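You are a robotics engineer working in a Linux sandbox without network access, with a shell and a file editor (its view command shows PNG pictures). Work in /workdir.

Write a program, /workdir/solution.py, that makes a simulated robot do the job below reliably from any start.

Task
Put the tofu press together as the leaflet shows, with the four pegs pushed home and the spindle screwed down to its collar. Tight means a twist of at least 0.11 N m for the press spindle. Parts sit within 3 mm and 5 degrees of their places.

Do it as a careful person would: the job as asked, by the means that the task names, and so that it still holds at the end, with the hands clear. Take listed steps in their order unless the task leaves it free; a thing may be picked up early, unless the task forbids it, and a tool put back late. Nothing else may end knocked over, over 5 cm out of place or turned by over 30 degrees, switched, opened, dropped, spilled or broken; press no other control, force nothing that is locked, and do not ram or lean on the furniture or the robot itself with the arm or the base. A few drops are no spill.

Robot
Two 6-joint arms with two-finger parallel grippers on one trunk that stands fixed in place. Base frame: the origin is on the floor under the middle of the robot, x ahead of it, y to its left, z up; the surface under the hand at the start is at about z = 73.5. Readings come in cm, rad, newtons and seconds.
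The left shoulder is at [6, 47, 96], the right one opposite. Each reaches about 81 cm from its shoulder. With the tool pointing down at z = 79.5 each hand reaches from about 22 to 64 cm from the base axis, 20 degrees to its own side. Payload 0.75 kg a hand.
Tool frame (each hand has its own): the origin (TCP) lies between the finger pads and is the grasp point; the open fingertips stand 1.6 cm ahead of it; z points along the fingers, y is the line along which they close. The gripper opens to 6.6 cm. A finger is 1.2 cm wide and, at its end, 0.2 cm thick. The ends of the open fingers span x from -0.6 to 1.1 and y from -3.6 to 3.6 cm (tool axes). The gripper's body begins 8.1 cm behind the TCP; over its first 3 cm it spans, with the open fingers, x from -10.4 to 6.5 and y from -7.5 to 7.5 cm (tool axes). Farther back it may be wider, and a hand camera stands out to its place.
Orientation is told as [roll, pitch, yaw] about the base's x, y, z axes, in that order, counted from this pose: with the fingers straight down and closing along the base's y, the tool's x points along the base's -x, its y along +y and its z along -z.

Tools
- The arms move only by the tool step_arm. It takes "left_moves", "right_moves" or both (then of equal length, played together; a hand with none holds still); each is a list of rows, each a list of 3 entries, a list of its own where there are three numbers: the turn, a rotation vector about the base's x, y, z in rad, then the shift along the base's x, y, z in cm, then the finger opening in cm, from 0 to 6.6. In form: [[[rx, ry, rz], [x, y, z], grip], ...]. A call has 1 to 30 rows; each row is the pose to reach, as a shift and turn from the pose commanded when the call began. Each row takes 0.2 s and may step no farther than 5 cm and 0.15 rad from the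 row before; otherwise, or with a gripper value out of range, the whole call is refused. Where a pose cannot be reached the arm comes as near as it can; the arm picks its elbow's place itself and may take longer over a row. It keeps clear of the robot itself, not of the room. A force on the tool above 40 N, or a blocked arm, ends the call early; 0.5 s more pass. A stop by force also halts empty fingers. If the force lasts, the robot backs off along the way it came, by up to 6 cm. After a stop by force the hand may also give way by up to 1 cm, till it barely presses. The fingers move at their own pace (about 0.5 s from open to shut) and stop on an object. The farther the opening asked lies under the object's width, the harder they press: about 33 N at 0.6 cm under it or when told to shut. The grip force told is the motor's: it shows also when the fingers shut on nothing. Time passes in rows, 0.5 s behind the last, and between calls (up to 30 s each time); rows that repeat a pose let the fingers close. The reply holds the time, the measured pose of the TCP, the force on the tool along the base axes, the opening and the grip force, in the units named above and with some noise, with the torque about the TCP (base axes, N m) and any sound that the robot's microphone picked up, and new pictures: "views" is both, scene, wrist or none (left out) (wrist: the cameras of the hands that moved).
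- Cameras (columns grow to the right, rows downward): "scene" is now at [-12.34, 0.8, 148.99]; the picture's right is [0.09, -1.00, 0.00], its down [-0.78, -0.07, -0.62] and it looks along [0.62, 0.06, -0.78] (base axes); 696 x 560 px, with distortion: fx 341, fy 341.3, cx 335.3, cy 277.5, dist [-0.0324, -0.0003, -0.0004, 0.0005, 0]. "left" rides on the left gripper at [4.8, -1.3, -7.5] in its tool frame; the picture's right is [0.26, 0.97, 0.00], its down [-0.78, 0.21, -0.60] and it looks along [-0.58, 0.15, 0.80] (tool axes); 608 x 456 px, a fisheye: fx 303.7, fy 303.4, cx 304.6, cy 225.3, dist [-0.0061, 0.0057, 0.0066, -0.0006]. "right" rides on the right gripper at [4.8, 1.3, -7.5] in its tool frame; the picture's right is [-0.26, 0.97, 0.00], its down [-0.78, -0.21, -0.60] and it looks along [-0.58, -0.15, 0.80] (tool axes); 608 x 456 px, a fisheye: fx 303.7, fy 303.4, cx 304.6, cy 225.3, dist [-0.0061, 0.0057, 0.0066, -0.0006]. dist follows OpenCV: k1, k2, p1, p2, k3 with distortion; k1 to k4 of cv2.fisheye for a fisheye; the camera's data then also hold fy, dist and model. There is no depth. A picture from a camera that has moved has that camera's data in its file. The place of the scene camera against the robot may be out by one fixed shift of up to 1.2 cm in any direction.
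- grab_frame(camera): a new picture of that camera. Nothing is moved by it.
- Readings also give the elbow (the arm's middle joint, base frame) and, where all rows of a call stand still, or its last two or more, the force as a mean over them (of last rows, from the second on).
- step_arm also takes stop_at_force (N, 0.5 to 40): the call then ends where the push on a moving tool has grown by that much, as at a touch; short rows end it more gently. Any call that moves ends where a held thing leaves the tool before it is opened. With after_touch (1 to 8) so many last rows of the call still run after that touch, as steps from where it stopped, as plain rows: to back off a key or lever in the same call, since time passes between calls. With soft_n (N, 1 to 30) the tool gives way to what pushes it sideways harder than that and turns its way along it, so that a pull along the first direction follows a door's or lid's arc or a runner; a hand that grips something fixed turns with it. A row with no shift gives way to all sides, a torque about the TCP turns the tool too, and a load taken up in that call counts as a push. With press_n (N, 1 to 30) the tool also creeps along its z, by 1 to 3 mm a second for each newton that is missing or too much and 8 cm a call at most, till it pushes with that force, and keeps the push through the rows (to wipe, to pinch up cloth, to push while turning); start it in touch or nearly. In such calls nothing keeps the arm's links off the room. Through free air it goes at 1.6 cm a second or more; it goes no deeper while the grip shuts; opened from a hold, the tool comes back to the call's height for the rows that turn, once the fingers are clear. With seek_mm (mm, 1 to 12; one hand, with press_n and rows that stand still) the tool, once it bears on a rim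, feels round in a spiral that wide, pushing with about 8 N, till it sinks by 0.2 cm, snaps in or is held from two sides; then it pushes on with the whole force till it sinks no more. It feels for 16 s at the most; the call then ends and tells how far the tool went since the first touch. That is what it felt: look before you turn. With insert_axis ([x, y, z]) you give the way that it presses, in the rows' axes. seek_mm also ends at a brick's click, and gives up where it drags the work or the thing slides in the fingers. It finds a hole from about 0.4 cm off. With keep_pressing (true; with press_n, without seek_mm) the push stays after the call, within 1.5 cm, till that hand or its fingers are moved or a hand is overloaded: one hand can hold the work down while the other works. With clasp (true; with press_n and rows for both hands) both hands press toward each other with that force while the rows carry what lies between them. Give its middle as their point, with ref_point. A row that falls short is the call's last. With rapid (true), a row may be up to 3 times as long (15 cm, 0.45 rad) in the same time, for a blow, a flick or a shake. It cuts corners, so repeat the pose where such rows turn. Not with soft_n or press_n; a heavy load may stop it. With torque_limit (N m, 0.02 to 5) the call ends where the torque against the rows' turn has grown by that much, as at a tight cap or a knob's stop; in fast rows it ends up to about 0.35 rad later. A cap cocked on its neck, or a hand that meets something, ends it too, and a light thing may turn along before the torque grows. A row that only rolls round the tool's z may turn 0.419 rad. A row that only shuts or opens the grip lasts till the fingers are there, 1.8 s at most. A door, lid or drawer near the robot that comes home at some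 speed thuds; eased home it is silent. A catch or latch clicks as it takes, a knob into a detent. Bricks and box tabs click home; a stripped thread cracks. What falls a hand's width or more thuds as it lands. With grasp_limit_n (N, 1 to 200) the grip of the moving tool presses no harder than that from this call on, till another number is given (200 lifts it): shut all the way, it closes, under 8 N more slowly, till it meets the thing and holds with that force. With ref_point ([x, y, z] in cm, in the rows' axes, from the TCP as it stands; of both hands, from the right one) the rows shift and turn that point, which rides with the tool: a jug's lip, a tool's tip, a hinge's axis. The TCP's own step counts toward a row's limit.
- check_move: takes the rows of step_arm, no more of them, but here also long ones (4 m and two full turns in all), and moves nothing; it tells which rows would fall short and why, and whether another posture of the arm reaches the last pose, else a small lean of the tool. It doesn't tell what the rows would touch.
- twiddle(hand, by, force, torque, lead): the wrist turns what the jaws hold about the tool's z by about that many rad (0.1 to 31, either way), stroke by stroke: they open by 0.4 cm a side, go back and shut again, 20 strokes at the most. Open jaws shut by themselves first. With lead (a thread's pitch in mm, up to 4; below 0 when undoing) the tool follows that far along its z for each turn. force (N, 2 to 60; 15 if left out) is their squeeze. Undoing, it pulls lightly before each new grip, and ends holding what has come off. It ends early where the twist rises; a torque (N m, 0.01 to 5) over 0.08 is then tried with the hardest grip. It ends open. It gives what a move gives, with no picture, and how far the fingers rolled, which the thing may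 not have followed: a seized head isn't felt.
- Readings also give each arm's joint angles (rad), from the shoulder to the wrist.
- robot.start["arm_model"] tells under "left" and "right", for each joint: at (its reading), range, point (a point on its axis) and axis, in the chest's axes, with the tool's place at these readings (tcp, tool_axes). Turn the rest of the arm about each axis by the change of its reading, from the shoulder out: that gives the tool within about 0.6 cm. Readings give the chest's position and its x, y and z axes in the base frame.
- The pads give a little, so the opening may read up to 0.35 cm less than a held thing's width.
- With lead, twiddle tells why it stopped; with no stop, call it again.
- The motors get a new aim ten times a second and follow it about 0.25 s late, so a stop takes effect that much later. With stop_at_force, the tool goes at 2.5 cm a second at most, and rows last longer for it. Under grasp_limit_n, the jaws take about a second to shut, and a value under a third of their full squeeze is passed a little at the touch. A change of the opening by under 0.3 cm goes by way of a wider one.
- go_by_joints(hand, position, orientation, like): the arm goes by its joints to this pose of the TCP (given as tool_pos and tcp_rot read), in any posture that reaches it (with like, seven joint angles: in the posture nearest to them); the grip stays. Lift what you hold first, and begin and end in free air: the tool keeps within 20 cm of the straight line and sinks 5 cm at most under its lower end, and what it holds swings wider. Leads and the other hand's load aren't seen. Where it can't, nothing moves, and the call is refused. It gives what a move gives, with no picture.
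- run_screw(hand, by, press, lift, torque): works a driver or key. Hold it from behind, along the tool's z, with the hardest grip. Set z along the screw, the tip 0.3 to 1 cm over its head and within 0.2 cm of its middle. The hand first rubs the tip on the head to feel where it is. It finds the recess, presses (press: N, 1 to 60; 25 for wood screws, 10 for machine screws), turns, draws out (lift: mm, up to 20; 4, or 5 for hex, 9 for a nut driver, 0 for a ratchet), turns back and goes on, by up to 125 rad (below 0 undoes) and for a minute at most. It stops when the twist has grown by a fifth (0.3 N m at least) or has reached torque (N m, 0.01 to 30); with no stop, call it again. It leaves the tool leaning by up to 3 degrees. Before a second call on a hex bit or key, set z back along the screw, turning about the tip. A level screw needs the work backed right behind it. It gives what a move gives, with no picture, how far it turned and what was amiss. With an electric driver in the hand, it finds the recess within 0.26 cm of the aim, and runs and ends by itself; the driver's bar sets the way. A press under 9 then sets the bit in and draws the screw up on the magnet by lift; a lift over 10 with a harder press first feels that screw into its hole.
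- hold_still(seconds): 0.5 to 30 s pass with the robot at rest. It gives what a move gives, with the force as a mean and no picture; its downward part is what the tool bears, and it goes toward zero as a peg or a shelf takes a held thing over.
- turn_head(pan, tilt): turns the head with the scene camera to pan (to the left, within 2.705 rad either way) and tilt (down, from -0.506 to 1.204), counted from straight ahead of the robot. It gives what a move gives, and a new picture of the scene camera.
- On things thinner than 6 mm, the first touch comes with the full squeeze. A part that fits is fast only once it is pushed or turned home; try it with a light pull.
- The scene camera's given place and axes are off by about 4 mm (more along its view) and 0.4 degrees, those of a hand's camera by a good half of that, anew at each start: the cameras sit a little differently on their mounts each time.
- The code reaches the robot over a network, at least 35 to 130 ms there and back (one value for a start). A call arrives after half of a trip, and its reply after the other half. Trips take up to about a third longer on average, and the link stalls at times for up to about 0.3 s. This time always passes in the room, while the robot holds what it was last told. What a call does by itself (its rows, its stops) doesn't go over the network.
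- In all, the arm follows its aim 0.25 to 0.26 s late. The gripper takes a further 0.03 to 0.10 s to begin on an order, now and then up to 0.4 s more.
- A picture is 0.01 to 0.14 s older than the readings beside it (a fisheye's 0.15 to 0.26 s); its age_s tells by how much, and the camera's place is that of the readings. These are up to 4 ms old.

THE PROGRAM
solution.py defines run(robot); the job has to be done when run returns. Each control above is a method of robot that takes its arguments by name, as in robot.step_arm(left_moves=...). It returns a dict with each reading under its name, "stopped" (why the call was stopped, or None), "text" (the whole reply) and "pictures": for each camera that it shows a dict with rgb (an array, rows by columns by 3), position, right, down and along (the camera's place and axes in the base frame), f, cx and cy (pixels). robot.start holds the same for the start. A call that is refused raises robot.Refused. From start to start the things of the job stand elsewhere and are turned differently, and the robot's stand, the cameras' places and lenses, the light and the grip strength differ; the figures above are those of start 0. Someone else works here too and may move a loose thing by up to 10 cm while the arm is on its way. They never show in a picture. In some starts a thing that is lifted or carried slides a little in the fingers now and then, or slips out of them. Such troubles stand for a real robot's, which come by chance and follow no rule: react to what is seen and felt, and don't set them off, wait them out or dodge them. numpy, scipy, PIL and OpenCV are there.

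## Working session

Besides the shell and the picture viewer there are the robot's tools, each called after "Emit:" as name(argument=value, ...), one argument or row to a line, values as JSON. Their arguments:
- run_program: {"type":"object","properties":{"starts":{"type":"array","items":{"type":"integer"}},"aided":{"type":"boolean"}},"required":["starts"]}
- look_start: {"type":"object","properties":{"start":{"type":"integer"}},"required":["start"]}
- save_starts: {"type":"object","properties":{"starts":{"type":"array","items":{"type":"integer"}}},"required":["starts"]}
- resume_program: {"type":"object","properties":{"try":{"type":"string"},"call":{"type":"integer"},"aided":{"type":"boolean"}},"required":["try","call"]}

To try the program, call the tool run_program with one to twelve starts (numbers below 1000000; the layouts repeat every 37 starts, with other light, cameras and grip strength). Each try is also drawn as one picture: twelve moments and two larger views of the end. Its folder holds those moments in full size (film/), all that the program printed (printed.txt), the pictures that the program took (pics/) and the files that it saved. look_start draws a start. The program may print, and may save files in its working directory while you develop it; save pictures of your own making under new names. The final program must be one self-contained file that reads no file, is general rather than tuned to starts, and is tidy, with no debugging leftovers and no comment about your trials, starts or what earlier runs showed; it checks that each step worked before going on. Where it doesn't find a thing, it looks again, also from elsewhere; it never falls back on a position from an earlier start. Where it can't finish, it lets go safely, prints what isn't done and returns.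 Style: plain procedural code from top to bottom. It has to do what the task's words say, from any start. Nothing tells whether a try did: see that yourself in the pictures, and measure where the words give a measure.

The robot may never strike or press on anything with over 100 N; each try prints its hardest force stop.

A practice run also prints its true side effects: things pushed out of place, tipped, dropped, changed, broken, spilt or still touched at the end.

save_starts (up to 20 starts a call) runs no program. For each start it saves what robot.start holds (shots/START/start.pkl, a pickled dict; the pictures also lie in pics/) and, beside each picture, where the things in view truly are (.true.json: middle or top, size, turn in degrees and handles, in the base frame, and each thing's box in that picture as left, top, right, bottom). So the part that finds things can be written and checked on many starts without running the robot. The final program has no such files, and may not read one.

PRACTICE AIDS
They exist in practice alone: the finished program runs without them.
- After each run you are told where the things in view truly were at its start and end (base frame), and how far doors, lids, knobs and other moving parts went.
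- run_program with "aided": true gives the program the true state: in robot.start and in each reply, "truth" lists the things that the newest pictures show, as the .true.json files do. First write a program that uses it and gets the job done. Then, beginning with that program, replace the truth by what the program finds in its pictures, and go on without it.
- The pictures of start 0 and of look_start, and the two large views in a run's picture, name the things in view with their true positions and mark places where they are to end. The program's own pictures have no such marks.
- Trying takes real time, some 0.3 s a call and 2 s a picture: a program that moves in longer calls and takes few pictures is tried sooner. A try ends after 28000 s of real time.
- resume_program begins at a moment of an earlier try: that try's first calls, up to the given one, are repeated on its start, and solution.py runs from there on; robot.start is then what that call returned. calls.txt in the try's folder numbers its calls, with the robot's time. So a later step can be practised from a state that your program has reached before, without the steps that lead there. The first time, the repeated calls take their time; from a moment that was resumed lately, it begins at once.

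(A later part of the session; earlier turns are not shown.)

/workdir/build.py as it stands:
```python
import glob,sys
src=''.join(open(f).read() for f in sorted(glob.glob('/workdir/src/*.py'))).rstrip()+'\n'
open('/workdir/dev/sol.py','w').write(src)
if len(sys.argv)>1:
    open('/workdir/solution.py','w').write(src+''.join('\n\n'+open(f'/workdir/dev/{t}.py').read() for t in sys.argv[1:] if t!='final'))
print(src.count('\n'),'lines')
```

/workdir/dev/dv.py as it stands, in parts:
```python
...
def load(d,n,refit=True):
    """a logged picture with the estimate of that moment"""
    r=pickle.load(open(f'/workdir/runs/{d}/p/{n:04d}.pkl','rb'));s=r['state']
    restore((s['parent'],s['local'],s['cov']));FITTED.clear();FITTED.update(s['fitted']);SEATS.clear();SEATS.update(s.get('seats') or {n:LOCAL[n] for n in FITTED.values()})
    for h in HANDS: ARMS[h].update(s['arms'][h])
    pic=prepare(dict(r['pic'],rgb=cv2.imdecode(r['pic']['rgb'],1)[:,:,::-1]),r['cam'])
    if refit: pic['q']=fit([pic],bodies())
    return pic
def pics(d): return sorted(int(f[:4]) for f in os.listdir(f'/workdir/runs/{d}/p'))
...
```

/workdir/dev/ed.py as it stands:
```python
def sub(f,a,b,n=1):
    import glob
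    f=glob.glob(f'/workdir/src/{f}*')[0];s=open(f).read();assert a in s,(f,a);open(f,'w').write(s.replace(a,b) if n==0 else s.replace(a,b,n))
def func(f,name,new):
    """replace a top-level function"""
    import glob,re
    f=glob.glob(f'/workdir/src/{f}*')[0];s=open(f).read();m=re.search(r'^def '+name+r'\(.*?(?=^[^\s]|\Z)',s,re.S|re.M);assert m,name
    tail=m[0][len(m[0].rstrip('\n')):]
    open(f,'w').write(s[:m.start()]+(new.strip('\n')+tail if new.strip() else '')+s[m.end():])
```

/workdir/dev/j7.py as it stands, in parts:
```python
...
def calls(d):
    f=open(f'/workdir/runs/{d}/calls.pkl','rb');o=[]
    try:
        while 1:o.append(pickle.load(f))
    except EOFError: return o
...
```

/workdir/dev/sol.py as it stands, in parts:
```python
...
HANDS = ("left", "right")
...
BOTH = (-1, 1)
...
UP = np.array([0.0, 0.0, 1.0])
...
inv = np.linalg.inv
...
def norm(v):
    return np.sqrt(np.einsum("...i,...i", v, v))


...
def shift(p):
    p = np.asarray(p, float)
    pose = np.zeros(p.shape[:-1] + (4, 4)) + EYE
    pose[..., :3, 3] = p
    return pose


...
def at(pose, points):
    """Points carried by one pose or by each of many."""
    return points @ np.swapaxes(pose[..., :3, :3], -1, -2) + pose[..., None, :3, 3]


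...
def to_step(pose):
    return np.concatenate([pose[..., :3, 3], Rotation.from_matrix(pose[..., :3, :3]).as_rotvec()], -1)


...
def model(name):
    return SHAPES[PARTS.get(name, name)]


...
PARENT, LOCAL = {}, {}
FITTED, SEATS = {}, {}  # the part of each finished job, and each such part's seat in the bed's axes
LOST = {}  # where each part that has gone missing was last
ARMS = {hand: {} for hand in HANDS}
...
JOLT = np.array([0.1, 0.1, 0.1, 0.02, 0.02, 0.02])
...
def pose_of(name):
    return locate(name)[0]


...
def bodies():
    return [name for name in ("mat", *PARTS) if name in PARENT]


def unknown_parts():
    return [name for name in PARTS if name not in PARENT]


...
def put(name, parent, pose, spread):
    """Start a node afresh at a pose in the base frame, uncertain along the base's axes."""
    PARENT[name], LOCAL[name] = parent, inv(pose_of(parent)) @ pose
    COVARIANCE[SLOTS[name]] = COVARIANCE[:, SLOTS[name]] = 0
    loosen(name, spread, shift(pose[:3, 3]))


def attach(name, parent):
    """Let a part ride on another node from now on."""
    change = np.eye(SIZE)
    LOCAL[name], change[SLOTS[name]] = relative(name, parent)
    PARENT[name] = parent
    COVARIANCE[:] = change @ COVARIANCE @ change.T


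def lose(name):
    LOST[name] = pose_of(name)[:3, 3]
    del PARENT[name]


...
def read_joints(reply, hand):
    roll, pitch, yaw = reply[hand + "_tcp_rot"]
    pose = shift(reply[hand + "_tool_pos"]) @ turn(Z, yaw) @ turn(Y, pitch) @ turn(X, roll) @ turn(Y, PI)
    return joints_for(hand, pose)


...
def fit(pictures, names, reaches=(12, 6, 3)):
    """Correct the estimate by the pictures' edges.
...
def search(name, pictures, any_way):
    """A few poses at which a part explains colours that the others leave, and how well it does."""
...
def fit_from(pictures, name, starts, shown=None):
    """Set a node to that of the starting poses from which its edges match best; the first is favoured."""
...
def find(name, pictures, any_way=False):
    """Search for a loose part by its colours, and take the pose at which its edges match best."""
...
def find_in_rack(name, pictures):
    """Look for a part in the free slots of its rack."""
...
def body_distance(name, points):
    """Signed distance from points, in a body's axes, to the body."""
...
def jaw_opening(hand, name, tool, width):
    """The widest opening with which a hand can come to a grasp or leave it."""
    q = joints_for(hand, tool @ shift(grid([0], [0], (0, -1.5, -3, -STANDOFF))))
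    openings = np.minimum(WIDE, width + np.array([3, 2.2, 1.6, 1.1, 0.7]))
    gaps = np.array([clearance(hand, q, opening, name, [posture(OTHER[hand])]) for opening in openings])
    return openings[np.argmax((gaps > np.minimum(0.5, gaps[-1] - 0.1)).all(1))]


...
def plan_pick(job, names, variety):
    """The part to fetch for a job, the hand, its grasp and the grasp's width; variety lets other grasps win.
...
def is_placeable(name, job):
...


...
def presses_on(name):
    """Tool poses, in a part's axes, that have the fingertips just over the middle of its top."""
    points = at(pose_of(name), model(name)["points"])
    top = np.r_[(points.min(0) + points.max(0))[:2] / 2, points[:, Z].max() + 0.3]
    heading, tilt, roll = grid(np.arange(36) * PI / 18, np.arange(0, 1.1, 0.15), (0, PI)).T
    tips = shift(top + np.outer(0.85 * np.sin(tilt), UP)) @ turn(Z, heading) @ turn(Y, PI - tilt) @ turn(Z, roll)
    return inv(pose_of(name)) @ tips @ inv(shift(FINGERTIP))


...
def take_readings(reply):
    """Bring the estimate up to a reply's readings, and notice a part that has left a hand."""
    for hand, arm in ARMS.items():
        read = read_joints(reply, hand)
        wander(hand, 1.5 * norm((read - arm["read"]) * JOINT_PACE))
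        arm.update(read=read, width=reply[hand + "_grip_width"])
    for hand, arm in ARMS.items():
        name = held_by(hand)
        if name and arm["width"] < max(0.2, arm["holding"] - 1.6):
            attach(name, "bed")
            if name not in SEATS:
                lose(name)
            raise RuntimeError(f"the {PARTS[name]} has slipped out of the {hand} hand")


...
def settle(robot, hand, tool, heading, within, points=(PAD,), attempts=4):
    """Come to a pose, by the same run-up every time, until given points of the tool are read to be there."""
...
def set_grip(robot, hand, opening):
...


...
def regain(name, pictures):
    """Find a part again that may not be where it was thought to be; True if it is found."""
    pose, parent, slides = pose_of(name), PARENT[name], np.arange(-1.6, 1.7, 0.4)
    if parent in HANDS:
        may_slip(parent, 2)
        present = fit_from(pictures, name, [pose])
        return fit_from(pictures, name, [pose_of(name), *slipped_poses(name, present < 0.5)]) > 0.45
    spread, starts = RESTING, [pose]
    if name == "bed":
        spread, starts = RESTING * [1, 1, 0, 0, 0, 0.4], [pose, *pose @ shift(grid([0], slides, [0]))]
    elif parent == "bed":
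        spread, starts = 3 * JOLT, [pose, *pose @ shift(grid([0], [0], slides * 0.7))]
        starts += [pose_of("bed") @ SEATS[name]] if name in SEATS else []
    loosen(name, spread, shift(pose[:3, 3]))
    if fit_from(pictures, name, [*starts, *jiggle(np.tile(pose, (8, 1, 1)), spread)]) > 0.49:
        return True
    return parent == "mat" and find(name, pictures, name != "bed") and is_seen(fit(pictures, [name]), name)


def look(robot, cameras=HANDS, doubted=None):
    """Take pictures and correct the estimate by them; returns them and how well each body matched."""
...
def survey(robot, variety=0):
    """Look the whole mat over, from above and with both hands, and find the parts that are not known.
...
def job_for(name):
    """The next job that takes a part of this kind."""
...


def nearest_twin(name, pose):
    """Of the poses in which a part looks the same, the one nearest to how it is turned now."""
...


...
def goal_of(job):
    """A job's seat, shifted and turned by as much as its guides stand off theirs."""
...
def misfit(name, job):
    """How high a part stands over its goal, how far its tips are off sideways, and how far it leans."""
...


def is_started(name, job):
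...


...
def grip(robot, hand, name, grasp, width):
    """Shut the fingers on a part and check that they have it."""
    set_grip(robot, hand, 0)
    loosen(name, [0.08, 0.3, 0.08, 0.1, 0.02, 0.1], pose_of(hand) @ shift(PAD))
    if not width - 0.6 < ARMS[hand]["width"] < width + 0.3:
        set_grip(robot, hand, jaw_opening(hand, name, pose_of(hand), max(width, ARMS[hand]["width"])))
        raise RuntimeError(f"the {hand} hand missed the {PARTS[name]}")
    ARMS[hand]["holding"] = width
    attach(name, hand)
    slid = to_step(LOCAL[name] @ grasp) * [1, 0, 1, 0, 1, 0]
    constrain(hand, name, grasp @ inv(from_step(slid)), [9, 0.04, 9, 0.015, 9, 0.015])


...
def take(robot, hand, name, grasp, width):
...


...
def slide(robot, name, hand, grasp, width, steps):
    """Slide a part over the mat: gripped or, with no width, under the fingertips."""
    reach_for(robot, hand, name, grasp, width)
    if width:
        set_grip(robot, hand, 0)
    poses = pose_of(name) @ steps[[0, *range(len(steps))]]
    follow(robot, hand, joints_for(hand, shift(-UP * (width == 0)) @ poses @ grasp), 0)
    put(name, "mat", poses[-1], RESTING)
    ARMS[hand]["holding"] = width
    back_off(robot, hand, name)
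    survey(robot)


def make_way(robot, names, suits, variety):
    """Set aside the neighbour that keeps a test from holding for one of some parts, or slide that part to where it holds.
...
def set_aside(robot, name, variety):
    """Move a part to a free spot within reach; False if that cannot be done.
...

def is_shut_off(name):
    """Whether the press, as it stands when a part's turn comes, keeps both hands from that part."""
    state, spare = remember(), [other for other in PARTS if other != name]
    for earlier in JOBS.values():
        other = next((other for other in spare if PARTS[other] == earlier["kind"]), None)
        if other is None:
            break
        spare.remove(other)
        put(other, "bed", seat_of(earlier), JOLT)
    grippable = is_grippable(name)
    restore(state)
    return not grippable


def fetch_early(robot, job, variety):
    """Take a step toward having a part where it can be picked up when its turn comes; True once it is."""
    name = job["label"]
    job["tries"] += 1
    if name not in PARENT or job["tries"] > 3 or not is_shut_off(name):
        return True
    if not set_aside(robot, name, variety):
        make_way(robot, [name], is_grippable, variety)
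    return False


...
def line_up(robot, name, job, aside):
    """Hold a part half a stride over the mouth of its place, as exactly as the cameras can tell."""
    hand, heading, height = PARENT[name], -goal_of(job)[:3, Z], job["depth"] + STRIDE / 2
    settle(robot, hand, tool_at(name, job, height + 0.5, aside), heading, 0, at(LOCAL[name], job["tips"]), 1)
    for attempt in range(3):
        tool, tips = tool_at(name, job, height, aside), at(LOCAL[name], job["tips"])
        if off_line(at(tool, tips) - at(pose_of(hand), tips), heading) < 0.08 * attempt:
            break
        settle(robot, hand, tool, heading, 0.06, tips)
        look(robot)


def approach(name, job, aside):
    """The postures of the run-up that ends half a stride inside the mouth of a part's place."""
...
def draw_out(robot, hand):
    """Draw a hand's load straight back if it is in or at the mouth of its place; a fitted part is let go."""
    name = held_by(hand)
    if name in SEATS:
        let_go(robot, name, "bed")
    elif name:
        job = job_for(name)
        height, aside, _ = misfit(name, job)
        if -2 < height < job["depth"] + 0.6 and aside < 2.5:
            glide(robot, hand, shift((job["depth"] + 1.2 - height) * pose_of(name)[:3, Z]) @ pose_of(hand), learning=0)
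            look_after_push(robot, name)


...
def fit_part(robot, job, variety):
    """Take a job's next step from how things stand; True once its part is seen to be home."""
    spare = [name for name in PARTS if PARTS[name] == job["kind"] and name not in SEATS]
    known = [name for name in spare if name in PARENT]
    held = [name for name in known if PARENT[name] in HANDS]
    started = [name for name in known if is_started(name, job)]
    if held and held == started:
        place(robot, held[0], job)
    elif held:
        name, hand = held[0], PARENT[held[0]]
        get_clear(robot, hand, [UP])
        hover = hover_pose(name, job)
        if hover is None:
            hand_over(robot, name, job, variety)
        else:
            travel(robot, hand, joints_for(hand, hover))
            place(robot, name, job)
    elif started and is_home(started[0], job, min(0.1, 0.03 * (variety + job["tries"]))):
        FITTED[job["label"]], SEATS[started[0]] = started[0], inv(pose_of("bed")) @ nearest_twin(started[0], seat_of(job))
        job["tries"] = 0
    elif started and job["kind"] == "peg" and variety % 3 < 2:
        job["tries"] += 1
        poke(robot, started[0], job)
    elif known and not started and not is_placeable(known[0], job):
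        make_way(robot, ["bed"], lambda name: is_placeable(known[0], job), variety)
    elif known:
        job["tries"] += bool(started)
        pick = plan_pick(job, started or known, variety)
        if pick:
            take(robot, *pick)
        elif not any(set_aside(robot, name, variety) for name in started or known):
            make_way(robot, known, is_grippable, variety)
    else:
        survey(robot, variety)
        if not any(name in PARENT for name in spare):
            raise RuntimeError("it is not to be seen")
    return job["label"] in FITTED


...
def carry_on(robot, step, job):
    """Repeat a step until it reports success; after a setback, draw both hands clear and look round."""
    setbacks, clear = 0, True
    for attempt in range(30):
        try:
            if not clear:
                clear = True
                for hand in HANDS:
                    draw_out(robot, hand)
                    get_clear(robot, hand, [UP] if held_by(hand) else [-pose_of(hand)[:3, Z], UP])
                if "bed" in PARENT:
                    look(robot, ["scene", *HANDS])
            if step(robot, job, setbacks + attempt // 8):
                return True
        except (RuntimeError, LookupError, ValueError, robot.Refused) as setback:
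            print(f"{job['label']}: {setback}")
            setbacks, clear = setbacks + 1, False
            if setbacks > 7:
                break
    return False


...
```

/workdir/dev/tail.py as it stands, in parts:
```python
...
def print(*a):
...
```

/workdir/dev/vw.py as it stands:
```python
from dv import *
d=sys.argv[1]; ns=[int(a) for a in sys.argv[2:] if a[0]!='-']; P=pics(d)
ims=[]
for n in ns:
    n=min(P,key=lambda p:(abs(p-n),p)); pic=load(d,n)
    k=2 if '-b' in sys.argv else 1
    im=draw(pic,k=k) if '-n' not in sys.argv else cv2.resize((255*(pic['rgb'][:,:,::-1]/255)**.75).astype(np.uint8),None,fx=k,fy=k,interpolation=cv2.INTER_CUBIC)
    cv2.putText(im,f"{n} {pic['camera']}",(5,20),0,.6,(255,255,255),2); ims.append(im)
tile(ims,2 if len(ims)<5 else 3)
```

```bash
cd /workdir; cat src/45_search.py
```

```text
# ---------------------------------------------------------------- finding things by colour

FLAT = np.array([1, 1, 0, 0, 0, 1])
FALLEN = np.array([0.6, 0.6, 0.6, 0.3, 0.3, 0.3])
RESTING = np.array([0.6, 0.6, 0.04, 0.01, 0.01, 0.15])


def likeness(picture):
    """Per pixel and material, how well the colour suits, from 0 to 1."""
    red, green, blue = np.log(255 * picture["linear"] ** (1 / 2.2) + 6).transpose(2, 0, 1)
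    colour = np.dstack([red - blue, red - green, green - 4.8])
    mat = (colour < (-0.27, -0.11, 1)).all(2) & (green > 4.1)
    if mat.sum() > 1500:
        colour -= np.median(colour[mat], 0) - COLOURS[BLUE]
    near = np.exp(-0.5 * norm((colour[:, :, None] - np.float32(COLOURS)) / np.float32([0.22, 0.1, 0.6])) ** 2)
    wood = np.clip((colour[..., :1] + colour[..., 1:2] - 0.1) / 0.2, 0, 1)
    suits = np.where(np.arange(len(COLOURS)) >= PALE, wood, 1 - wood) * (0.55 + 0.45 * near)
    suits[..., UNKNOWN] = 0.75
    return suits


def coarse_rays(picture):
    """The rays through every third pixel."""
    height, width = picture["rgb"].shape[:2]
    pixels = grid(np.arange(1.0, height + 1, 3), np.arange(1.0, width + 1, 3))[:, None, ::-1].copy()
    lens = np.array([[picture["f"], 0, picture["cx"]], [0, picture["fy"], picture["cy"]], [0, 0, 1]])
    straighten = cv2.fisheye.undistortPoints if picture["model"] == "fisheye" else cv2.undistortPoints
    flat = straighten(pixels, lens, np.array(picture["dist"], float))[:, 0]
    return unit(np.c_[flat, np.ones(len(flat))])


def evidence(picture, names):
    """What the named bodies and the arms explain of a picture: depth and material per coarse ray."""
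    if "suits" not in picture:
        rays = coarse_rays(picture)
        arms = np.concatenate([arm_depth(picture["balls"], some) for some in np.array_split(rays, 8)])
        picture.update(suits=likeness(picture), rays=rays, arms=arms)
    view = camera_pose(picture)
    depth, material = picture["arms"], np.full(len(picture["arms"]), UNKNOWN)
    if names:
        solids = solids_in(view, names)
        distance, face = cast(solids, picture["rays"])
        depth, material = np.minimum(depth, distance), np.where(distance < depth, solids["material"][face // 3], UNKNOWN)
    return picture, inv(view), depth, material


def support(views, points, materials):
    """How much better the pictures are explained with these points, and how many of them they show."""
    gain = shown = 0
    for picture, into_camera, depth, explained in views:
        local = at(into_camera, points)
        pixels = project(picture, local)
        visible = in_frame(picture, local, pixels)
        column, row = np.moveaxis(np.rint(pixels * visible[..., None]).astype(int), -1, 0)
        ray = row // 3 * -(-picture["rgb"].shape[1] // 3) + column // 3
        visible &= norm(local) < depth[ray] + 0.3
        better = picture["suits"][row, column, materials] - picture["suits"][row, column, explained[ray]]
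        gain, shown = gain + (better * visible).mean(-1), shown + visible.mean(-1)
    return gain, shown


def jiggle(poses, spread):
    """Poses moved at random along and about the base's axes."""
    centre = shift(poses[:, :3, 3])
    return centre @ from_step(RANDOM.normal(size=(len(poses), 6)) * spread) @ inv(centre) @ poses


def climb(score, poses, spread, rounds=4):
    """The best-scoring pose near the given ones."""
    for scale in np.geomspace(1, 0.2, rounds):
        best = poses[np.argsort(-score(poses))[:8]]
        poses = np.concatenate([best, jiggle(np.repeat(best, 12, 0), np.multiply(spread, scale))])
    return poses[np.argmax(score(poses))]


def resting_poses(name):
    """How a part can rest at the mat's origin, the way in which it is laid out first."""
    body, poses = model(name), []
    for rotation in KINDS[PARTS[name]][2]:
        middle = at(rotation, body["cloud"]).mean(0)
        poses.append(shift((-middle[X], -middle[Y], -at(rotation, body["points"])[:, Z].min())) @ rotation)
    return poses


def laid_poses(name, views, rest):
    """Poses of a part resting in one way on the spots of the mat that look most like it."""
    body = model(name)
    spots = pose_of("mat") @ shift(grid(np.arange(-30, 32, 0.9), np.arange(-48, 49, 0.9), [0]))
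    spun = at(turns(16) @ rest, body["cloud"][:16, None])[:, 0] * [0.4, 0.4, 1]
    likely = spots[np.argsort(-support(views, at(spots, spun), body["cloud_material"][:16])[0])[:400]]
    count = max(1, 20 // len(symmetries(name))) if abs(rest[Z, Z]) > 0.99 else 20
    return (likely[:, None] @ turns(20)[:count] @ rest).reshape(-1, 4, 4)


def fallen_poses(name, views):
    """Poses of a part turned any way, its length along two points in space that look like its wood."""
    body, extent = model(name), np.ptp(model(name)["points"], axis=0)
    points = at(pose_of("mat"), RANDOM.uniform((-30, -48, -1), (32, 56, 3), (60000, 3)))
    if name in LOST:
        below = np.r_[LOST[name][:2], pose_of("mat")[Z, 3] + 1.5]
        points = np.vstack([points, RANDOM.normal(below, (8, 8, 3.5), (60000, 3))])
    gain = support(views, points[:, None], body["cloud_material"][:1])[0]
    gain[points[:, Z] < TABLE_HEIGHT] = 0
    a, b = np.concatenate([points[np.argsort(-gain)[RANDOM.integers(count, size=(2, 4000))]] for count in (30, 150, 700)], 1)
    a, b = (ends[norm(b - a) < extent.max()] for ends in (a, b))
    along = from_step(np.c_[(a + b) / 2, PI * unit(unit(b - a) + EYE[extent.argmax(), :3])])
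    rolled = along @ turn(extent.argmax(), RANDOM.uniform(0, 2 * PI, len(a)))
    return rolled @ shift(-body["cloud"].mean(0))


def search(name, pictures, any_way):
    """A few poses at which a part explains colours that the others leave, and how well it does."""
    body, middle = model(name), shift(model(name)["cloud"].mean(0))
    views = [evidence(picture, [other for other in bodies() if other != name]) for picture in pictures]

    def score(poses, count=160):
        return support(views, at(poses @ inv(middle), body["cloud"][:count]), body["cloud_material"][:count])[0]

    families = [(laid_poses(name, views, rest), RESTING * FLAT, 4) for rest in resting_poses(name)[:9 if any_way else 1]]
    if any_way:
        families.append((fallen_poses(name, views), FALLEN, 12))
    found = [pose_of("mat") @ slot @ middle for slot in RACK_SLOTS.get(PARTS[name], [])]
    for poses, spread, rounds in families:
        poses = (poses @ middle)[np.argsort(-score(poses @ middle, 30))]
        for _ in range(4):
            if len(poses):
                near = norm((poses - poses[0])[:, :3, 3]) < 2.5
                found.append(climb(score, poses[near][:60], spread, rounds))
                poses = poses[~near]
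    gains = score(np.array(found))
    least = 0.3 + (max(0, score(pose_of(name) @ middle)) if name in PARENT else 0)
    return [(found[k] @ inv(middle), gains[k]) for k in np.argsort(-gains)[:8] if gains[k] > least]


def fit_from(pictures, name, starts, shown=None):
    """Set a node to that of the starting poses from which its edges match best; the first is favoured."""
    before, trials = remember(), []
    for pose in starts:
        LOCAL[name] = inv(pose_of(PARENT[name])) @ pose
        seen, share = fit(pictures, [shown or name], (9, 3))[shown or name]
        trials.append((share * seen / (seen + 4) - 0.02 * bool(trials), LOCAL[name]))
        restore(before)
    quality, LOCAL[name] = max(trials, key=lambda trial: trial[0])
    return quality


def find(name, pictures, any_way=False):
    """Search for a loose part by its colours, and take the pose at which its edges match best."""
    before, best, middle = remember(), (0, remember()), shift(model(name)["cloud"].mean(0))
    spins = {"upright": turns(12)[:6], "spindle": turns(18)[:3]}.get(PARTS[name], EYE[None])
    if any_way:
        spins = middle @ np.vstack([spins, turn(X, PI) @ spins]) @ inv(middle)
    for pose, gain in search(name, pictures, any_way):
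        pose = nearest_twin(name, pose) if name in PARENT else pose
        put(name, "mat", pose, RESTING)
        loosen(name, any_way * np.array([0, 0, 0.5, 0.15, 0.15, 0]), shift((pose @ middle)[:3, 3]))
        quality = fit_from(pictures, name, pose @ spins)
        for _ in range(2 * any_way):
            if quality < 0.65 and not best[0]:
                shaken_up = jiggle(np.tile(pose_of(name) @ middle, (8, 1, 1)), FALLEN / 2) @ inv(middle)
                quality = fit_from(pictures, name, [pose_of(name), *shaken_up])
        if PARTS[name] in REVERSIBLE and LOCAL[name][Z, Z] < 0:
            put(name, "mat", pose_of(name) @ shift(2 * model(name)["frames"][0, :3, 3]) @ turn(X, PI), JOLT)
        if quality > (0.56 if any_way else 0.48) and quality ** 2 * gain > best[0]:
            best = (quality ** 2 * gain, remember())
        restore(before)
    restore(best[1])
    return best[0] > 0


def find_in_rack(name, pictures):
    """Look for a part in the free slots of its rack."""
    body, views = model(name), [evidence(picture, bodies()) for picture in pictures]
    for slot in RACK_SLOTS.get(PARTS[name], []):
        pose = pose_of("mat") @ slot
        gain, shown = support(views, at(pose, body["cloud"]), body["cloud_material"])
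        if gain > 0.25 * shown and all(norm(pose_of(other)[:3, 3] - pose[:3, 3]) > 2 for other in bodies()):
            put(name, "mat", pose, [0.2, 0.1, 0.06, 0.015, 0.015, 0.02])
            return True
    return False


def find_missing(pictures):
    """Search for the parts that are not known and for loose ones that no longer match, first as they are laid out."""
    for name, (seen, share) in fit(pictures, bodies()).items():
        if name != "bed" and PARENT[name] == "mat" and seen > 30 and share < 0.42:
            lose(name)
    for any_way in (False, True):
        for name in unknown_parts():
            if any_way or name not in LOST and not find_in_rack(name, pictures):
                find(name, pictures, any_way)
    fit(pictures, bodies())


def find_mat(picture):
    body, views = model("mat"), [evidence(picture, [])]
    points = grid(np.linspace(-27.5, 27.5, 18), np.linspace(-44.5, 44.5, 28), [0])
    poses = shift(grid(np.arange(40, 80, 3), np.arange(-24, 25, 3), [TABLE_HEIGHT - body["points"][:, Z].min()]))
    pose = climb(lambda some: support(views, at(some, points), BLUE)[0], poses, [2, 2, 0, 0, 0, 0.06], 6)
    put("mat", None, pose, [2, 2, 0.3, 0.002, 0.002, 0.03])
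    return fit([picture], ["mat"], (14, 12, 6, 3))["mat"][1] > 0.4


def find_hand(hand, picture):
    """Learn how a hand's camera sits, by its fingers, and where the hand truly is, by the parts."""
    camera = hand + " camera"
    fit_from([picture], camera, jiggle(np.tile(pose_of(camera), (24, 1, 1)), [0.2] * 3 + [0] * 3), hand)
    fit([picture], [hand], (3,))
    _, into_camera, arms, unknown = evidence(picture, [])
    view, tool = camera_pose(picture), pose_of(hand)
    solids = solids_in(view, bodies())
    depth, face = cast(solids, picture["rays"])
    materials = solids["material"][face // 3]
    wooden = np.nonzero(face // 3 >= len(model("mat")["half"]))[0]
    k = np.concatenate([RANDOM.permutation(group)[:300] for group in (wooden, np.nonzero(materials == BLUE)[0])])
    points = at(view, picture["rays"][k] * depth[k, None])
    views = [(picture, into_camera, arms, unknown)]

    def score(poses):
        gain, shown = support(views, at(tool @ inv(poses), points), materials[k])
        return (gain - 0.02) / (shown + 0.03)

    spread = np.array([0.7] * 3 + [0.05] * 3)
    best = climb(score, jiggle(np.tile(tool, (1200, 1, 1)), spread), spread / 2, 6)
    constrain(hand, "mat", inv(pose_of("mat")) @ best, [0.7] * 3 + [0.015] * 3)
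    fit([picture], bodies(), (16, 12, 6, 3))


def pin(picture):
    """Fix a picture's camera to the mat, so that it can be used after the camera has moved on."""
    picture.update(offset=inv(pose_of("mat")) @ camera_pose(picture), node="mat")
    return picture
```

```bash
cd /workdir/dev; grep -E 'SLID|SURVEY|GRIP|PRINT' ../runs/018_start252/log.txt | sed "s/'mat'.*'lid'/'lid'/; s/'peg 1'.*//" | cut -c1-420 | head -30; W=200 ./lg 018_start252 25 56 'slide|reach_for|LOOK'
```

```text
  25   41.4 SURVEY 10.9s {'lid': [33.0, 6.3, 74.6, 1.0], 'upright 1': [66.0, -36.2, 74.6, 1.0], 'upright 2': [56.1, -41.4, 74.6, 1.0], 'slat 1': [62.6, -3.9, 74.6, 1.0], 'slat 2': [34.3, -9.7, 74.6, 1.0], 'spindle': [66.3, -25.6, 74.6, 1.0], 'block': [39.2, -40.2, 74.6, 1.0], 
  53  104.5 SURVEY 5.7s {'lid': [32.9, 6.2, 74.6, 1.0], 'upright 1': [65.9, -36.3, 74.7, 1.0], 'upright 2': [56.0, -41.4, 74.7, 1.0], 'slat 1': [62.5, -3.7, 74.6, 1.0], 'slat 2': [34.2, -9.7, 74.6, 1.0], 'spindle': [66.2, -25.7, 74.7, 1.0], 'block': [39.1, -40.2, 74.7, 1.0], 
  53  104.5 SLID slat 1 right [ 4.76  1.59  0.01  0.    0.   -0.2 ] [62.49 -3.7  74.62] 71.0
  81  154.5 SURVEY 9.6s {'lid': [32.9, 6.2, 74.6, 1.0], 'upright 1': [65.9, -36.3, 74.7, 1.0], 'upright 2': [56.0, -41.5, 74.7, 1.0], 'slat 1': [62.5, -3.5, 74.6, 1.0], 'slat 2': [34.2, -9.7, 74.6, 1.0], 'spindle': [66.2, -25.7, 74.7, 1.0], 'block': [39.1, -40.3, 74.7, 1.0], 
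  81  154.5 SLID slat 1 right [ 4.75  1.61  0.    0.   -0.   -0.2 ] [62.46 -3.46 74.6 ] -110.0
 109  210.2 SURVEY 4.3s {'lid': [32.9, 6.2, 74.6, 1.0], 'upright 1': [66.0, -36.3, 74.7, 1.0], 'upright 2': [56.0, -41.5, 74.7, 1.0], 'slat 1': [62.3, -2.5, 74.6, 1.0], 'slat 2': [34.2, -9.7, 74.6, 1.0], 'spindle': [66.2, -25.6, 74.7, 1.0], 'block': [39.1, -40.3, 74.7, 1.0], 
 109  210.2 SLID slat 1 right [-4.67 -1.72  0.01 -0.   -0.   -0.3 ] [62.32 -2.52 74.59] -106.0
 120  228.6 GRIP right upright 2 w 2.91 3.0 at [-0.   -0.67  8.54] z [ 0.    0.87 -0.5 ] tilt 59 off [0.09 0.   0.1  0.   0.   0.  ]
 134  250.3 GRIP left upright 2 w 1.72 1.8 at [-0.    0.04 15.67] z [ 0.   -0.5  -0.87] tilt 57 off [ 0.06  0.    0.06 -0.    0.    0.  ]
 187  303.4 GRIP right upright 1 w 1.95 2.0 at [ 0.04 -0.    9.17] z [-0.5   0.   -0.87] tilt 30 off [ 0.28  0.   -0.12 -0.    0.01  0.  ]
 247  376.5 GRIP right peg 4 w 0.68 0.8 at [ 0.6 -0.   3.1] z [-1.  0.  0.] tilt 0 off [0.16 0.   0.06 0.   0.01 0.  ]
 262  398.9 GRIP left peg 4 w 1.48 1.6 at [-0.26  0.26  6.71] z [ 0.61 -0.61 -0.5 ] tilt 40 off [-0.01  0.    0.17 -0.   -0.    0.  ]
 323  471.4 GRIP right peg 2 w 0.57 0.8 at [0.6 0.  3.1] z [-1.  0. -0.] tilt 0 off [ 0.03  0.    0.04 -0.   -0.    0.  ]
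 336  493.2 GRIP left peg 2 w 1.43 1.6 at [-0.18 -0.32  6.71] z [ 0.43  0.75 -0.5 ] tilt 41 off [ 0.15  0.   -0.14 -0.    0.   -0.  ]
 393  574.1 GRIP right slat 2 w 4.5 4.6 at [0.   0.27 1.87] z [-0.   -0.77 -0.64] tilt 50 off [ 0.1  -0.   -0.05  0.    0.01 -0.  ]
 406  593.4 GRIP left slat 2 w 4.5 4.6 at [-0.   -3.26  1.87] z [ 0.    0.5  -0.87] tilt 49 off [ 0.06  0.   -0.08 -0.   -0.01 -0.  ]
 442  639.8 PRINT right slat: the slat is out of reach
 446  661.0 PRINT right slat: the slat is out of reach
 450  683.0 PRINT right slat: the slat is out of reach
 454  708.4 PRINT right slat: the slat is out of reach
 458  736.0 PRINT right slat: the slat is out of reach
 462  762.5 PRINT right slat: the slat is out of reach
 466  786.8 PRINT right slat: the slat is out of reach
 482  852.6 GRIP right spindle w 4.06 4.3 at [ 0.07 -0.02  8.27] z [ 0.33 -0.09 -0.94] tilt 20 off [ 0.   -0.    0.05  0.    0.   -0.  ]
 493  867.9 PRINT right slat: the slat is out of reach
 495  879.8 PRINT Not done: right slat, far long side, near long side, left short side, right short side, lid, block, beam, upper left peg, upper right peg, spindle, screwing the spindle down
 25 41.4 LOOK l 0.2s bed:318/0.73 bed [-8.53 0.04 89.96] 
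 26 60.5 reach_for.travel r n26 e[0.24 0.08 0.06] F[-10.5,-5.7,4.5] w2.99
 28 61.3 LOOK r 0.1s bed:146/0.79 bed [-8.53 0.03 89.97] 
 29 63.0 reach_for.settle r n4 e[-0.17 -0.09 -0.11] F[-11.3,-7.2,5.0] w2.99
 30 64.3 reach_for.settle r n4 e[-0.14 0.03 -0.05] F[-11.9,-7.4,5.1] w2.99
 31 65.3 reach_for.glide r n2 e[-0.05 0.04 -0.08] F[-13.4,-7.8,4.4] w2.99
 33 66.2 LOOK r 0.1s bed:135/0.79 bed [-8.53 0.03 90.02] 
 34 67.3 reach_for.glide r n2 e[-0.1 -0. 0.09] F[-13.0,-7.6,5.6] w2.99
 35 71.3 g.slide r n17 e[0.16 -0.03 0.07] F[-14.4,-9.8,6.6] w2.99
 41 83.2 LOOK s 1.9s bed:104/0.81 bed [-8.53 0.03 90.] 
 44 90.1 LOOK l 0.7s bed:249/0.74 bed [-8.53 0.03 89.99] 
 47 94.2 LOOK r 0.4s bed:15/0.83 bed [-8.53 0.03 89.92] 
 50 97.8 LOOK r 0.1s bed:128/0.82 bed [-8.53 0.04 89.97] 
 53 104.5 LOOK l 0.2s bed:390/0.70 bed [-8.53 0.03 89.96] 
 54 112.6 reach_for.travel r n14 e[0.2 0.02 -0.08] F[-8.9,-4.5,4.8] w2.99
 56 113.4 LOOK r 0.1s bed:144/0.78 bed [-8.53 0.04 89.97] 
```

```bash
cd /workdir/dev; cat > t13.py <<'E'
from dv import *
import glob,re
for d in sorted(glob.glob('/workdir/runs/01[2-8]*')):
    L=open(d+'/log.txt').read().split('\n')
    if not any('SLID slat' in l for l in L): continue
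    fh=open(d+'/calls.pkl','rb');C={}
    while True:
        try: c=pickle.load(fh);C[c['n']]=c
        except EOFError: break
    for l in L:
        w=l.split()
        if len(w)>2 and w[2].endswith('.slide'): n=int(w[0]);sl=l
        if 'SLID slat' in l:
            h=w[5];name=w[3]+' '+w[4];dd=d.split('/')[-1];p=max(k for k in pics(dd) if k<n);load(dd,p);P=pose_of(name)
            ARMS[h]['read']=read_joints(C[n-1]['r'],h);T=pose_of(h);wd=C[n]['r'][h+'_grip_width']
            tips=at(inv(P)@T,np.array([[0.42,s*(wd/2+.1),1.57] for s in BOTH]))
            ARMS[h]['read']=read_joints(C[n]['r'],h);T2=pose_of(h)
            load(dd,int(w[0]));P2=pose_of(name)
            print(dd,n,'tilt %.0f'%np.degrees(np.arccos(-T[2,2])),'camdown' if T[2,0]<0 else 'camup','w',wd,'tips',tips.round(1).tolist(),'hand moved',(T2-T)[:3,3].round(1),'slat moved',(P2-P)[:2,3].round(1),'%.0f'%np.degrees(to_step(inv(P)@P2)[5]),'of %.0f'%np.degrees(to_step(T2@inv(T))[5]),re.search(r'e\[.*?\]',sl)[0])
E
python t13.py; python vw.py 018_start252 33 61 89
```

```text
013_start38 58 tilt 26 camdown w 2.94 tips [[-0.9, 1.1, 2.2], [1.1, -1.3, 2.2]] hand moved [ 2.2 -6.5 -0.3] slat moved [ 1.9 -6.4] -5 of -5 e[0.09 0.52 0.59]
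013_start78 515 tilt 43 camdown w 2.98 tips [[-1.1, -1.0, 2.6], [1.2, 1.2, 2.6]] hand moved [ 0.5 -7.1 -0.6] slat moved [ 0.2 -6. ] 30 of 26 e[0.25 0.25 0.46]
016_start100 70 tilt 26 camdown w 2.99 tips [[0.4, -1.6, 2.3], [-0.5, 1.5, 2.3]] hand moved [-4.7 -3.2 -0.4] slat moved [-4.1 -2.9] -0 of -6 e[0.2  0.25 0.58]
017_start100 63 tilt 26 camdown w 3.02 tips [[0.4, -1.5, 2.3], [-0.5, 1.6, 2.3]] hand moved [-4.6 -3.3 -0.5] slat moved [-4.5 -3.2] -9 of -6 e[0.3  0.26 0.55]
017_start223 63 tilt 26 camdown w 3.01 tips [[1.2, -1.0, 2.2], [-1.2, 1.1, 2.2]] hand moved [ 1.  -6.5 -0.4] slat moved [ 1.  -6.4] -5 of -5 e[0.05 0.56 0.57]
017_start245 37 tilt 34 camdown w 3.0 tips [[0.1, -1.7, 2.3], [-0.2, 1.5, 2.3]] hand moved [  0.3 -13.9  -0.4] slat moved [ -0.2 -13.8] 39 of 40 e[0.11 0.27 0.55]
018_start226 524 tilt 43 camdown w 2.98 tips [[-1.1, -1.1, 2.6], [1.2, 1.1, 2.6]] hand moved [ 0.1 -7.  -0.7] slat moved [ 0.1 -6. ] 20 of 17 e[0.11 0.31 0.41]
018_start252 35 tilt 52 camdown w 2.99 tips [[-0.3, -1.5, 2.7], [0.3, 1.7, 2.7]] hand moved [ 0.1  5.1 -1. ] slat moved [-0.1  0.3] -0 of -12 e[ 0.16 -0.03  0.07]
018_start252 63 tilt 52 camdown w 2.99 tips [[-0.2, -1.7, 2.6], [0.4, 1.5, 2.6]] hand moved [-0.1  5.1 -1. ] slat moved [-0.9  3.9] 106 of -11 e[ 0.1  -0.    0.13]
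018_start252 91 tilt 51 camdown w 3.02 tips [[0.2, 1.6, 2.6], [-0.3, -1.6, 2.6]] hand moved [ 0.2  4.9 -0.8] slat moved [-0.1  1. ] 5 of -18 e[ 0.37 -0.23  0.26]
018_start256 34 tilt 26 camdown w 3.01 tips [[0.5, -1.5, 2.3], [-0.5, 1.5, 2.3]] hand moved [-3.5 -4.6 -0.5] slat moved [-3.2 -4.3] -8 of -11 e[0.07 0.32 0.58]
018_start263 557 tilt 43 camdown w 3.0 tips [[-0.9, -1.2, 2.4], [1.0, 1.4, 2.5]] hand moved [ 0.4 -6.8 -0.4] slat moved [-0.1 -4.6] 16 of 17 e[0.2  0.52 0.51]
```

View /workdir/dev/a.png

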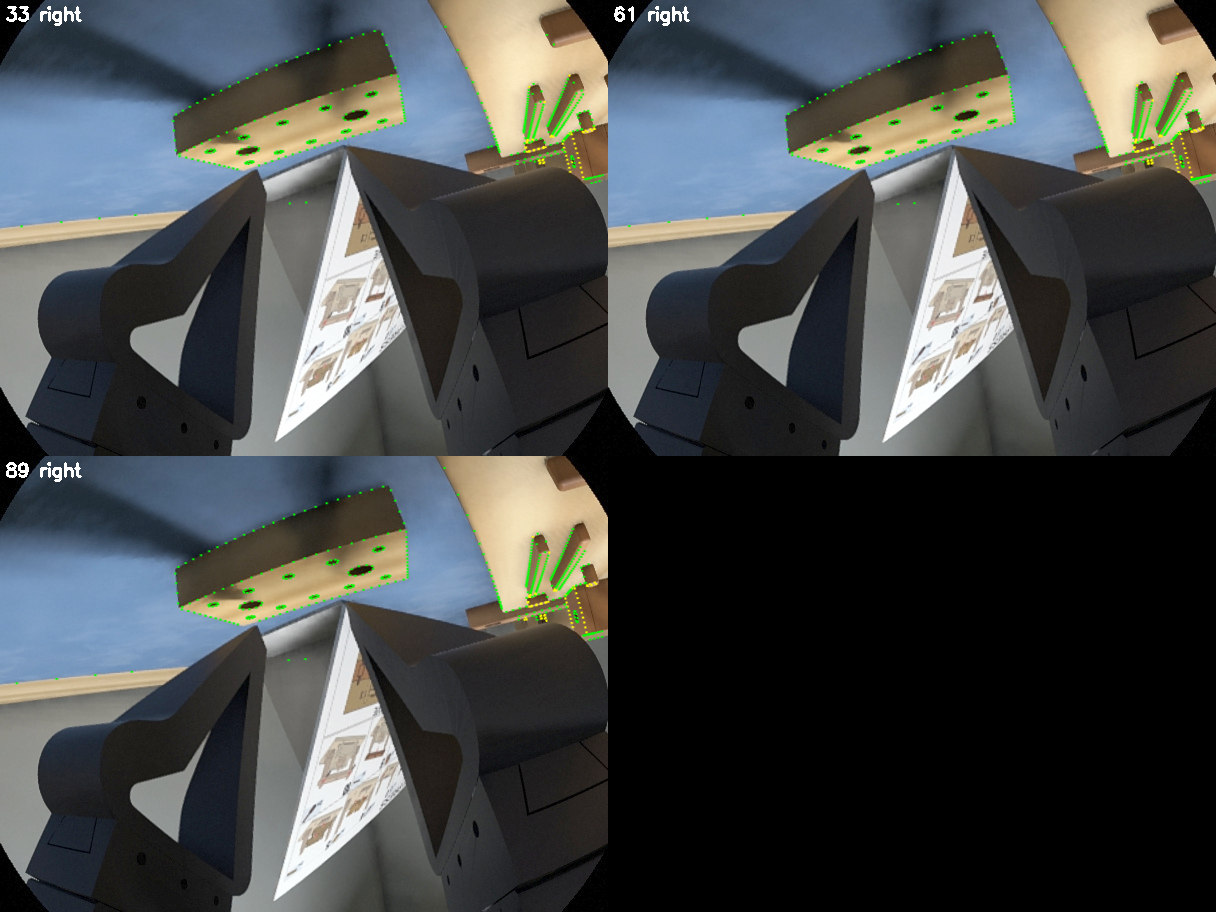

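```bash
cd /workdir/dev; cp -r ../src ../old/src_018; cat > e42.py <<'E'
from ed import *
# dragging
sub('50','np.outer(0.85 * np.sin(tilt), UP)','np.outer(0.55 * np.sin(tilt), UP)')
sub('70','shift(-UP * (width == 0)) @ poses','shift(-1.15 * UP * (width == 0)) @ poses')
sub('70','''    poses = pose_of(name) @ steps[[0, *range(len(steps))]]''','''    poses = pose_of(name) @ steps[[0, 0, *range(len(steps))]]''')
sub('70','''    return not grippable
''','''    return not grippable and gap_to_bed(name) < 14
''')
sub('70','job["tries"] > 3 or not is_shut_off','job["tries"] > 6 or not is_shut_off')
sub('70','''def is_shut_off(name):''','''def gap_to_bed(name):
    """How far a part's middle is from being over the bed."""
    middle = at(inv(pose_of("bed")) @ pose_of(name), model(name)["cloud"]).mean(0, keepdims=True)
    return body_distance("bed", middle * [1, 1, 0] + UP)[0]


def is_shut_off(name):''')
sub('70','gap_to_bed(name) < 14','gap_to_bed(name) < 17')
# lost parts
sub('30','LOST[name] = pose_of(name)[:3, 3]','LOST[name] = pose_of(name)')
sub('30','# where each part that has gone missing was last','# the last pose of each part that has gone missing')
sub('45','LOST[name][:2]','LOST[name][:2, 3]')
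sub('65','LOST[name][:2]','LOST[name][:2, 3]')
sub('60','''            if name not in SEATS:
                lose(name)''','''            if name not in SEATS and not is_started(name, job_for(name)):
                lose(name)''')
func('45','find_missing','''def find_in_place(name, pictures):
    """Look for a part that has gone missing near its place at every depth of its way in."""
    job = job_for(name)
    if name in LOST and norm((LOST[name] - goal_of(job))[:3, 3]) < job["hover"] + 6:
        put(name, "bed", LOST[name], 3 * JOLT)
        heights = np.linspace(job["floor"], job["depth"], int(2 * job["depth"]) + 2)
        if fit_from(pictures, name, nearest_twin(name, goal_of(job)) @ shift(np.outer(heights, UP))) < 0.56:
            del PARENT[name]


def lose_unmatched(quality, supports):
    """Give up the loose parts on some supports that should show in the pictures but do not."""
    for name, (seen, share) in quality.items():
        if name != "bed" and name not in SEATS and PARENT[name] in supports and seen > 30 and share < 0.42:
            lose(name)


def find_missing(pictures):
    """Search for the parts that are not known and for loose ones that no longer match, first as they are laid out."""
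    lose_unmatched(fit(pictures, bodies()), ("mat", "bed"))
    for name in unknown_parts():
        find_in_place(name, pictures)
    for any_way in (False, True):
        for name in unknown_parts():
            if any_way or name not in LOST and not find_in_rack(name, pictures):
                find(name, pictures, any_way)
    fit(pictures, bodies())
''')
sub('65','''        starts += [pose_of("bed") @ SEATS[name]] if name in SEATS else []
''','''        job = job_for(name)
        home = nearest_twin(name, goal_of(job)) @ shift(job["floor"] * UP)
        starts.append(pose_of("bed") @ SEATS[name] if name in SEATS else home)
''')
sub('70','''                    look(robot, ["scene", *HANDS])
''','''                    loose = next((name for name in bodies() if PARENT[name] == "bed" and name not in SEATS), None)
                    lose_unmatched(look(robot, ["scene", *HANDS], loose)[1], ["bed"])
''')
sub('70','''    if not width - 0.6 < ARMS[hand]["width"] < width + 0.3:
        set_grip(robot, hand, jaw_opening(hand, name, pose_of(hand), max(width, ARMS[hand]["width"])))
''','''    gap = ARMS[hand]["width"]
    if not width - 0.6 < gap < width + 0.3:
        set_grip(robot, hand, jaw_opening(hand, name, pose_of(hand), max(width, gap)))
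        if gap < 0.2 and PARENT[name] == "bed" and name not in SEATS:
            lose(name)
''')
sub('70','''    started = [name for name in known if is_started(name, job)]
    if held and''','''    started = [name for name in known if is_started(name, job)]
    on_bed = started or [name for name in known if gap_to_bed(name) < 0]
    if held and''')
sub('70','''        job["tries"] = 0
    elif started and job''','''        attach(started[0], "bed")
        job["tries"] = 0
    elif started and job''')
sub('70','''    elif known and not started and not is_placeable(known[0], job):
        make_way(robot, ["bed"], lambda name: is_placeable(known[0], job), variety)
    elif known:
        job["tries"] += bool(started)
        pick = plan_pick(job, started or known, variety)
        if pick:
            take(robot, *pick)
        elif not any(set_aside(robot, name, variety) for name in started or known):
            make_way(robot, known, is_grippable, variety)
    else:
        survey(robot, variety)
        if not any(name in PARENT for name in spare):
            raise RuntimeError("it is not to be seen")
''','''    elif not known or known != spare and not started and variety < 5:
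        survey(robot, variety)
        if any(name not in PARENT for name in spare):
            raise RuntimeError(f"a {job['kind']} is not to be seen")
    elif not on_bed and not is_placeable(known[0], job):
        make_way(robot, ["bed"], lambda name: is_placeable(known[0], job), variety)
    else:
        job["tries"] += bool(started)
        pick = plan_pick(job, on_bed or known, variety)
        if pick:
            take(robot, *pick)
        elif not any(set_aside(robot, name, variety) for name in on_bed or known):
            make_way(robot, on_bed or known, is_grippable, variety)
''')
sub('70','''f"a {job['kind']} is not to be seen"''','''f"the {job['kind']} is not to be seen"''')
sub('70','''        settle(robot, hand, tool, heading, 0.06, tips)
        look(robot)
''','''        settle(robot, hand, tool, heading, 0.06, tips)
        look(robot)
        if attempt and misfit(name, job)[1] > 1.5:
            raise RuntimeError("something keeps it from its place")
''')
E
python e42.py; cd ..; python build.py; grep -n 'LOST' dev/*.py | grep -v '^dev/sol\|^dev/e[0-9]' | cut -c1-160; ls dev/resume; grep -n '^6[3-6]' runs/018_start239/calls.txt | cut -c1-150; ls runs/018_start239/p | head -30 | tr '\n' ' '
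```

```text
2434 lines
dev/de.py:10:    LOST.clear();LOST[c['name']]=np.array(c['spot']);PARENT.pop(c['name'],None)
dev/sv5.py:4:    P=survey_pics(d);t=time.time();LOST.clear()
dev/sv5.py:6:    sp,txt=report(d);print(txt,f'{time.time()-t:.0f}s',list(LOST),' '.join(f'{n}:{a:.0f}/{b:.2f}' for n,(a,b) in q.items() if b<.62),flush=True)
63:63 107.8 s grab_frame
64:64 107.8 s grab_frame
65:65 109.5 s step_arm
66:66 110.3 s step_arm
630:630 856.2 s step_arm
631:631 856.3 s grab_frame
632:632 856.3 s grab_frame
633:633 860.8 s step_arm
634:634 861.6 s step_arm
635:635 861.6 s grab_frame
636:636 861.7 s grab_frame
637:637 862.6 s step_arm
638:638 863.4 s step_arm
639:639 863.4 s grab_frame
640:640 863.5 s grab_frame
641:641 864.4 s step_arm
642:642 865.2 s step_arm
643:643 865.2 s grab_frame
644:644 865.3 s grab_frame
645:645 866.4 s step_arm
646:646 867.1 s step_arm
647:647 867.2 s grab_frame
648:648 867.3 s grab_frame
649:649 867.3 s grab_frame
650:650 868.4 s step_arm
651:651 869.6 s step_arm
652:652 870.4 s step_arm
653:653 870.5 s grab_frame
654:654 870.5 s grab_frame
655:655 872.5 s step_arm
656:656 873.9 s step_arm
657:657 875.5 s step_arm
658:658 876.8 s step_arm
659:659 877.6 s step_arm
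660:660 877.6 s grab_frame
661:661 877.7 s grab_frame
662:662 879.2 s step_arm
663:663 880.6 s step_arm
664:664 882.1 s step_arm
665:665 882.9 s step_arm
666:666 882.9 s grab_frame
667:667 883.0 s grab_frame
668:668 883.9 s step_arm
669:669 886.3 s step_arm
0003.pkl 0006.pkl 0009.pkl 0013.pkl 0016.pkl 0019.pkl 0022.pkl 0025.pkl 0028.pkl 0032.pkl 0040.pkl 0041.pkl 0048.pkl 0049.pkl 0055.pkl 0056.pkl 0059.pkl 0060.pkl 0063.pkl 0064.pkl 0067.pkl 0068.pkl 0069.pkl 0072.pkl 0076.pkl 0083.pkl 0084.pkl 0088.pkl 0089.pkl 0097.pkl ls: cannot access 'dev/resume': No such file or directory
```

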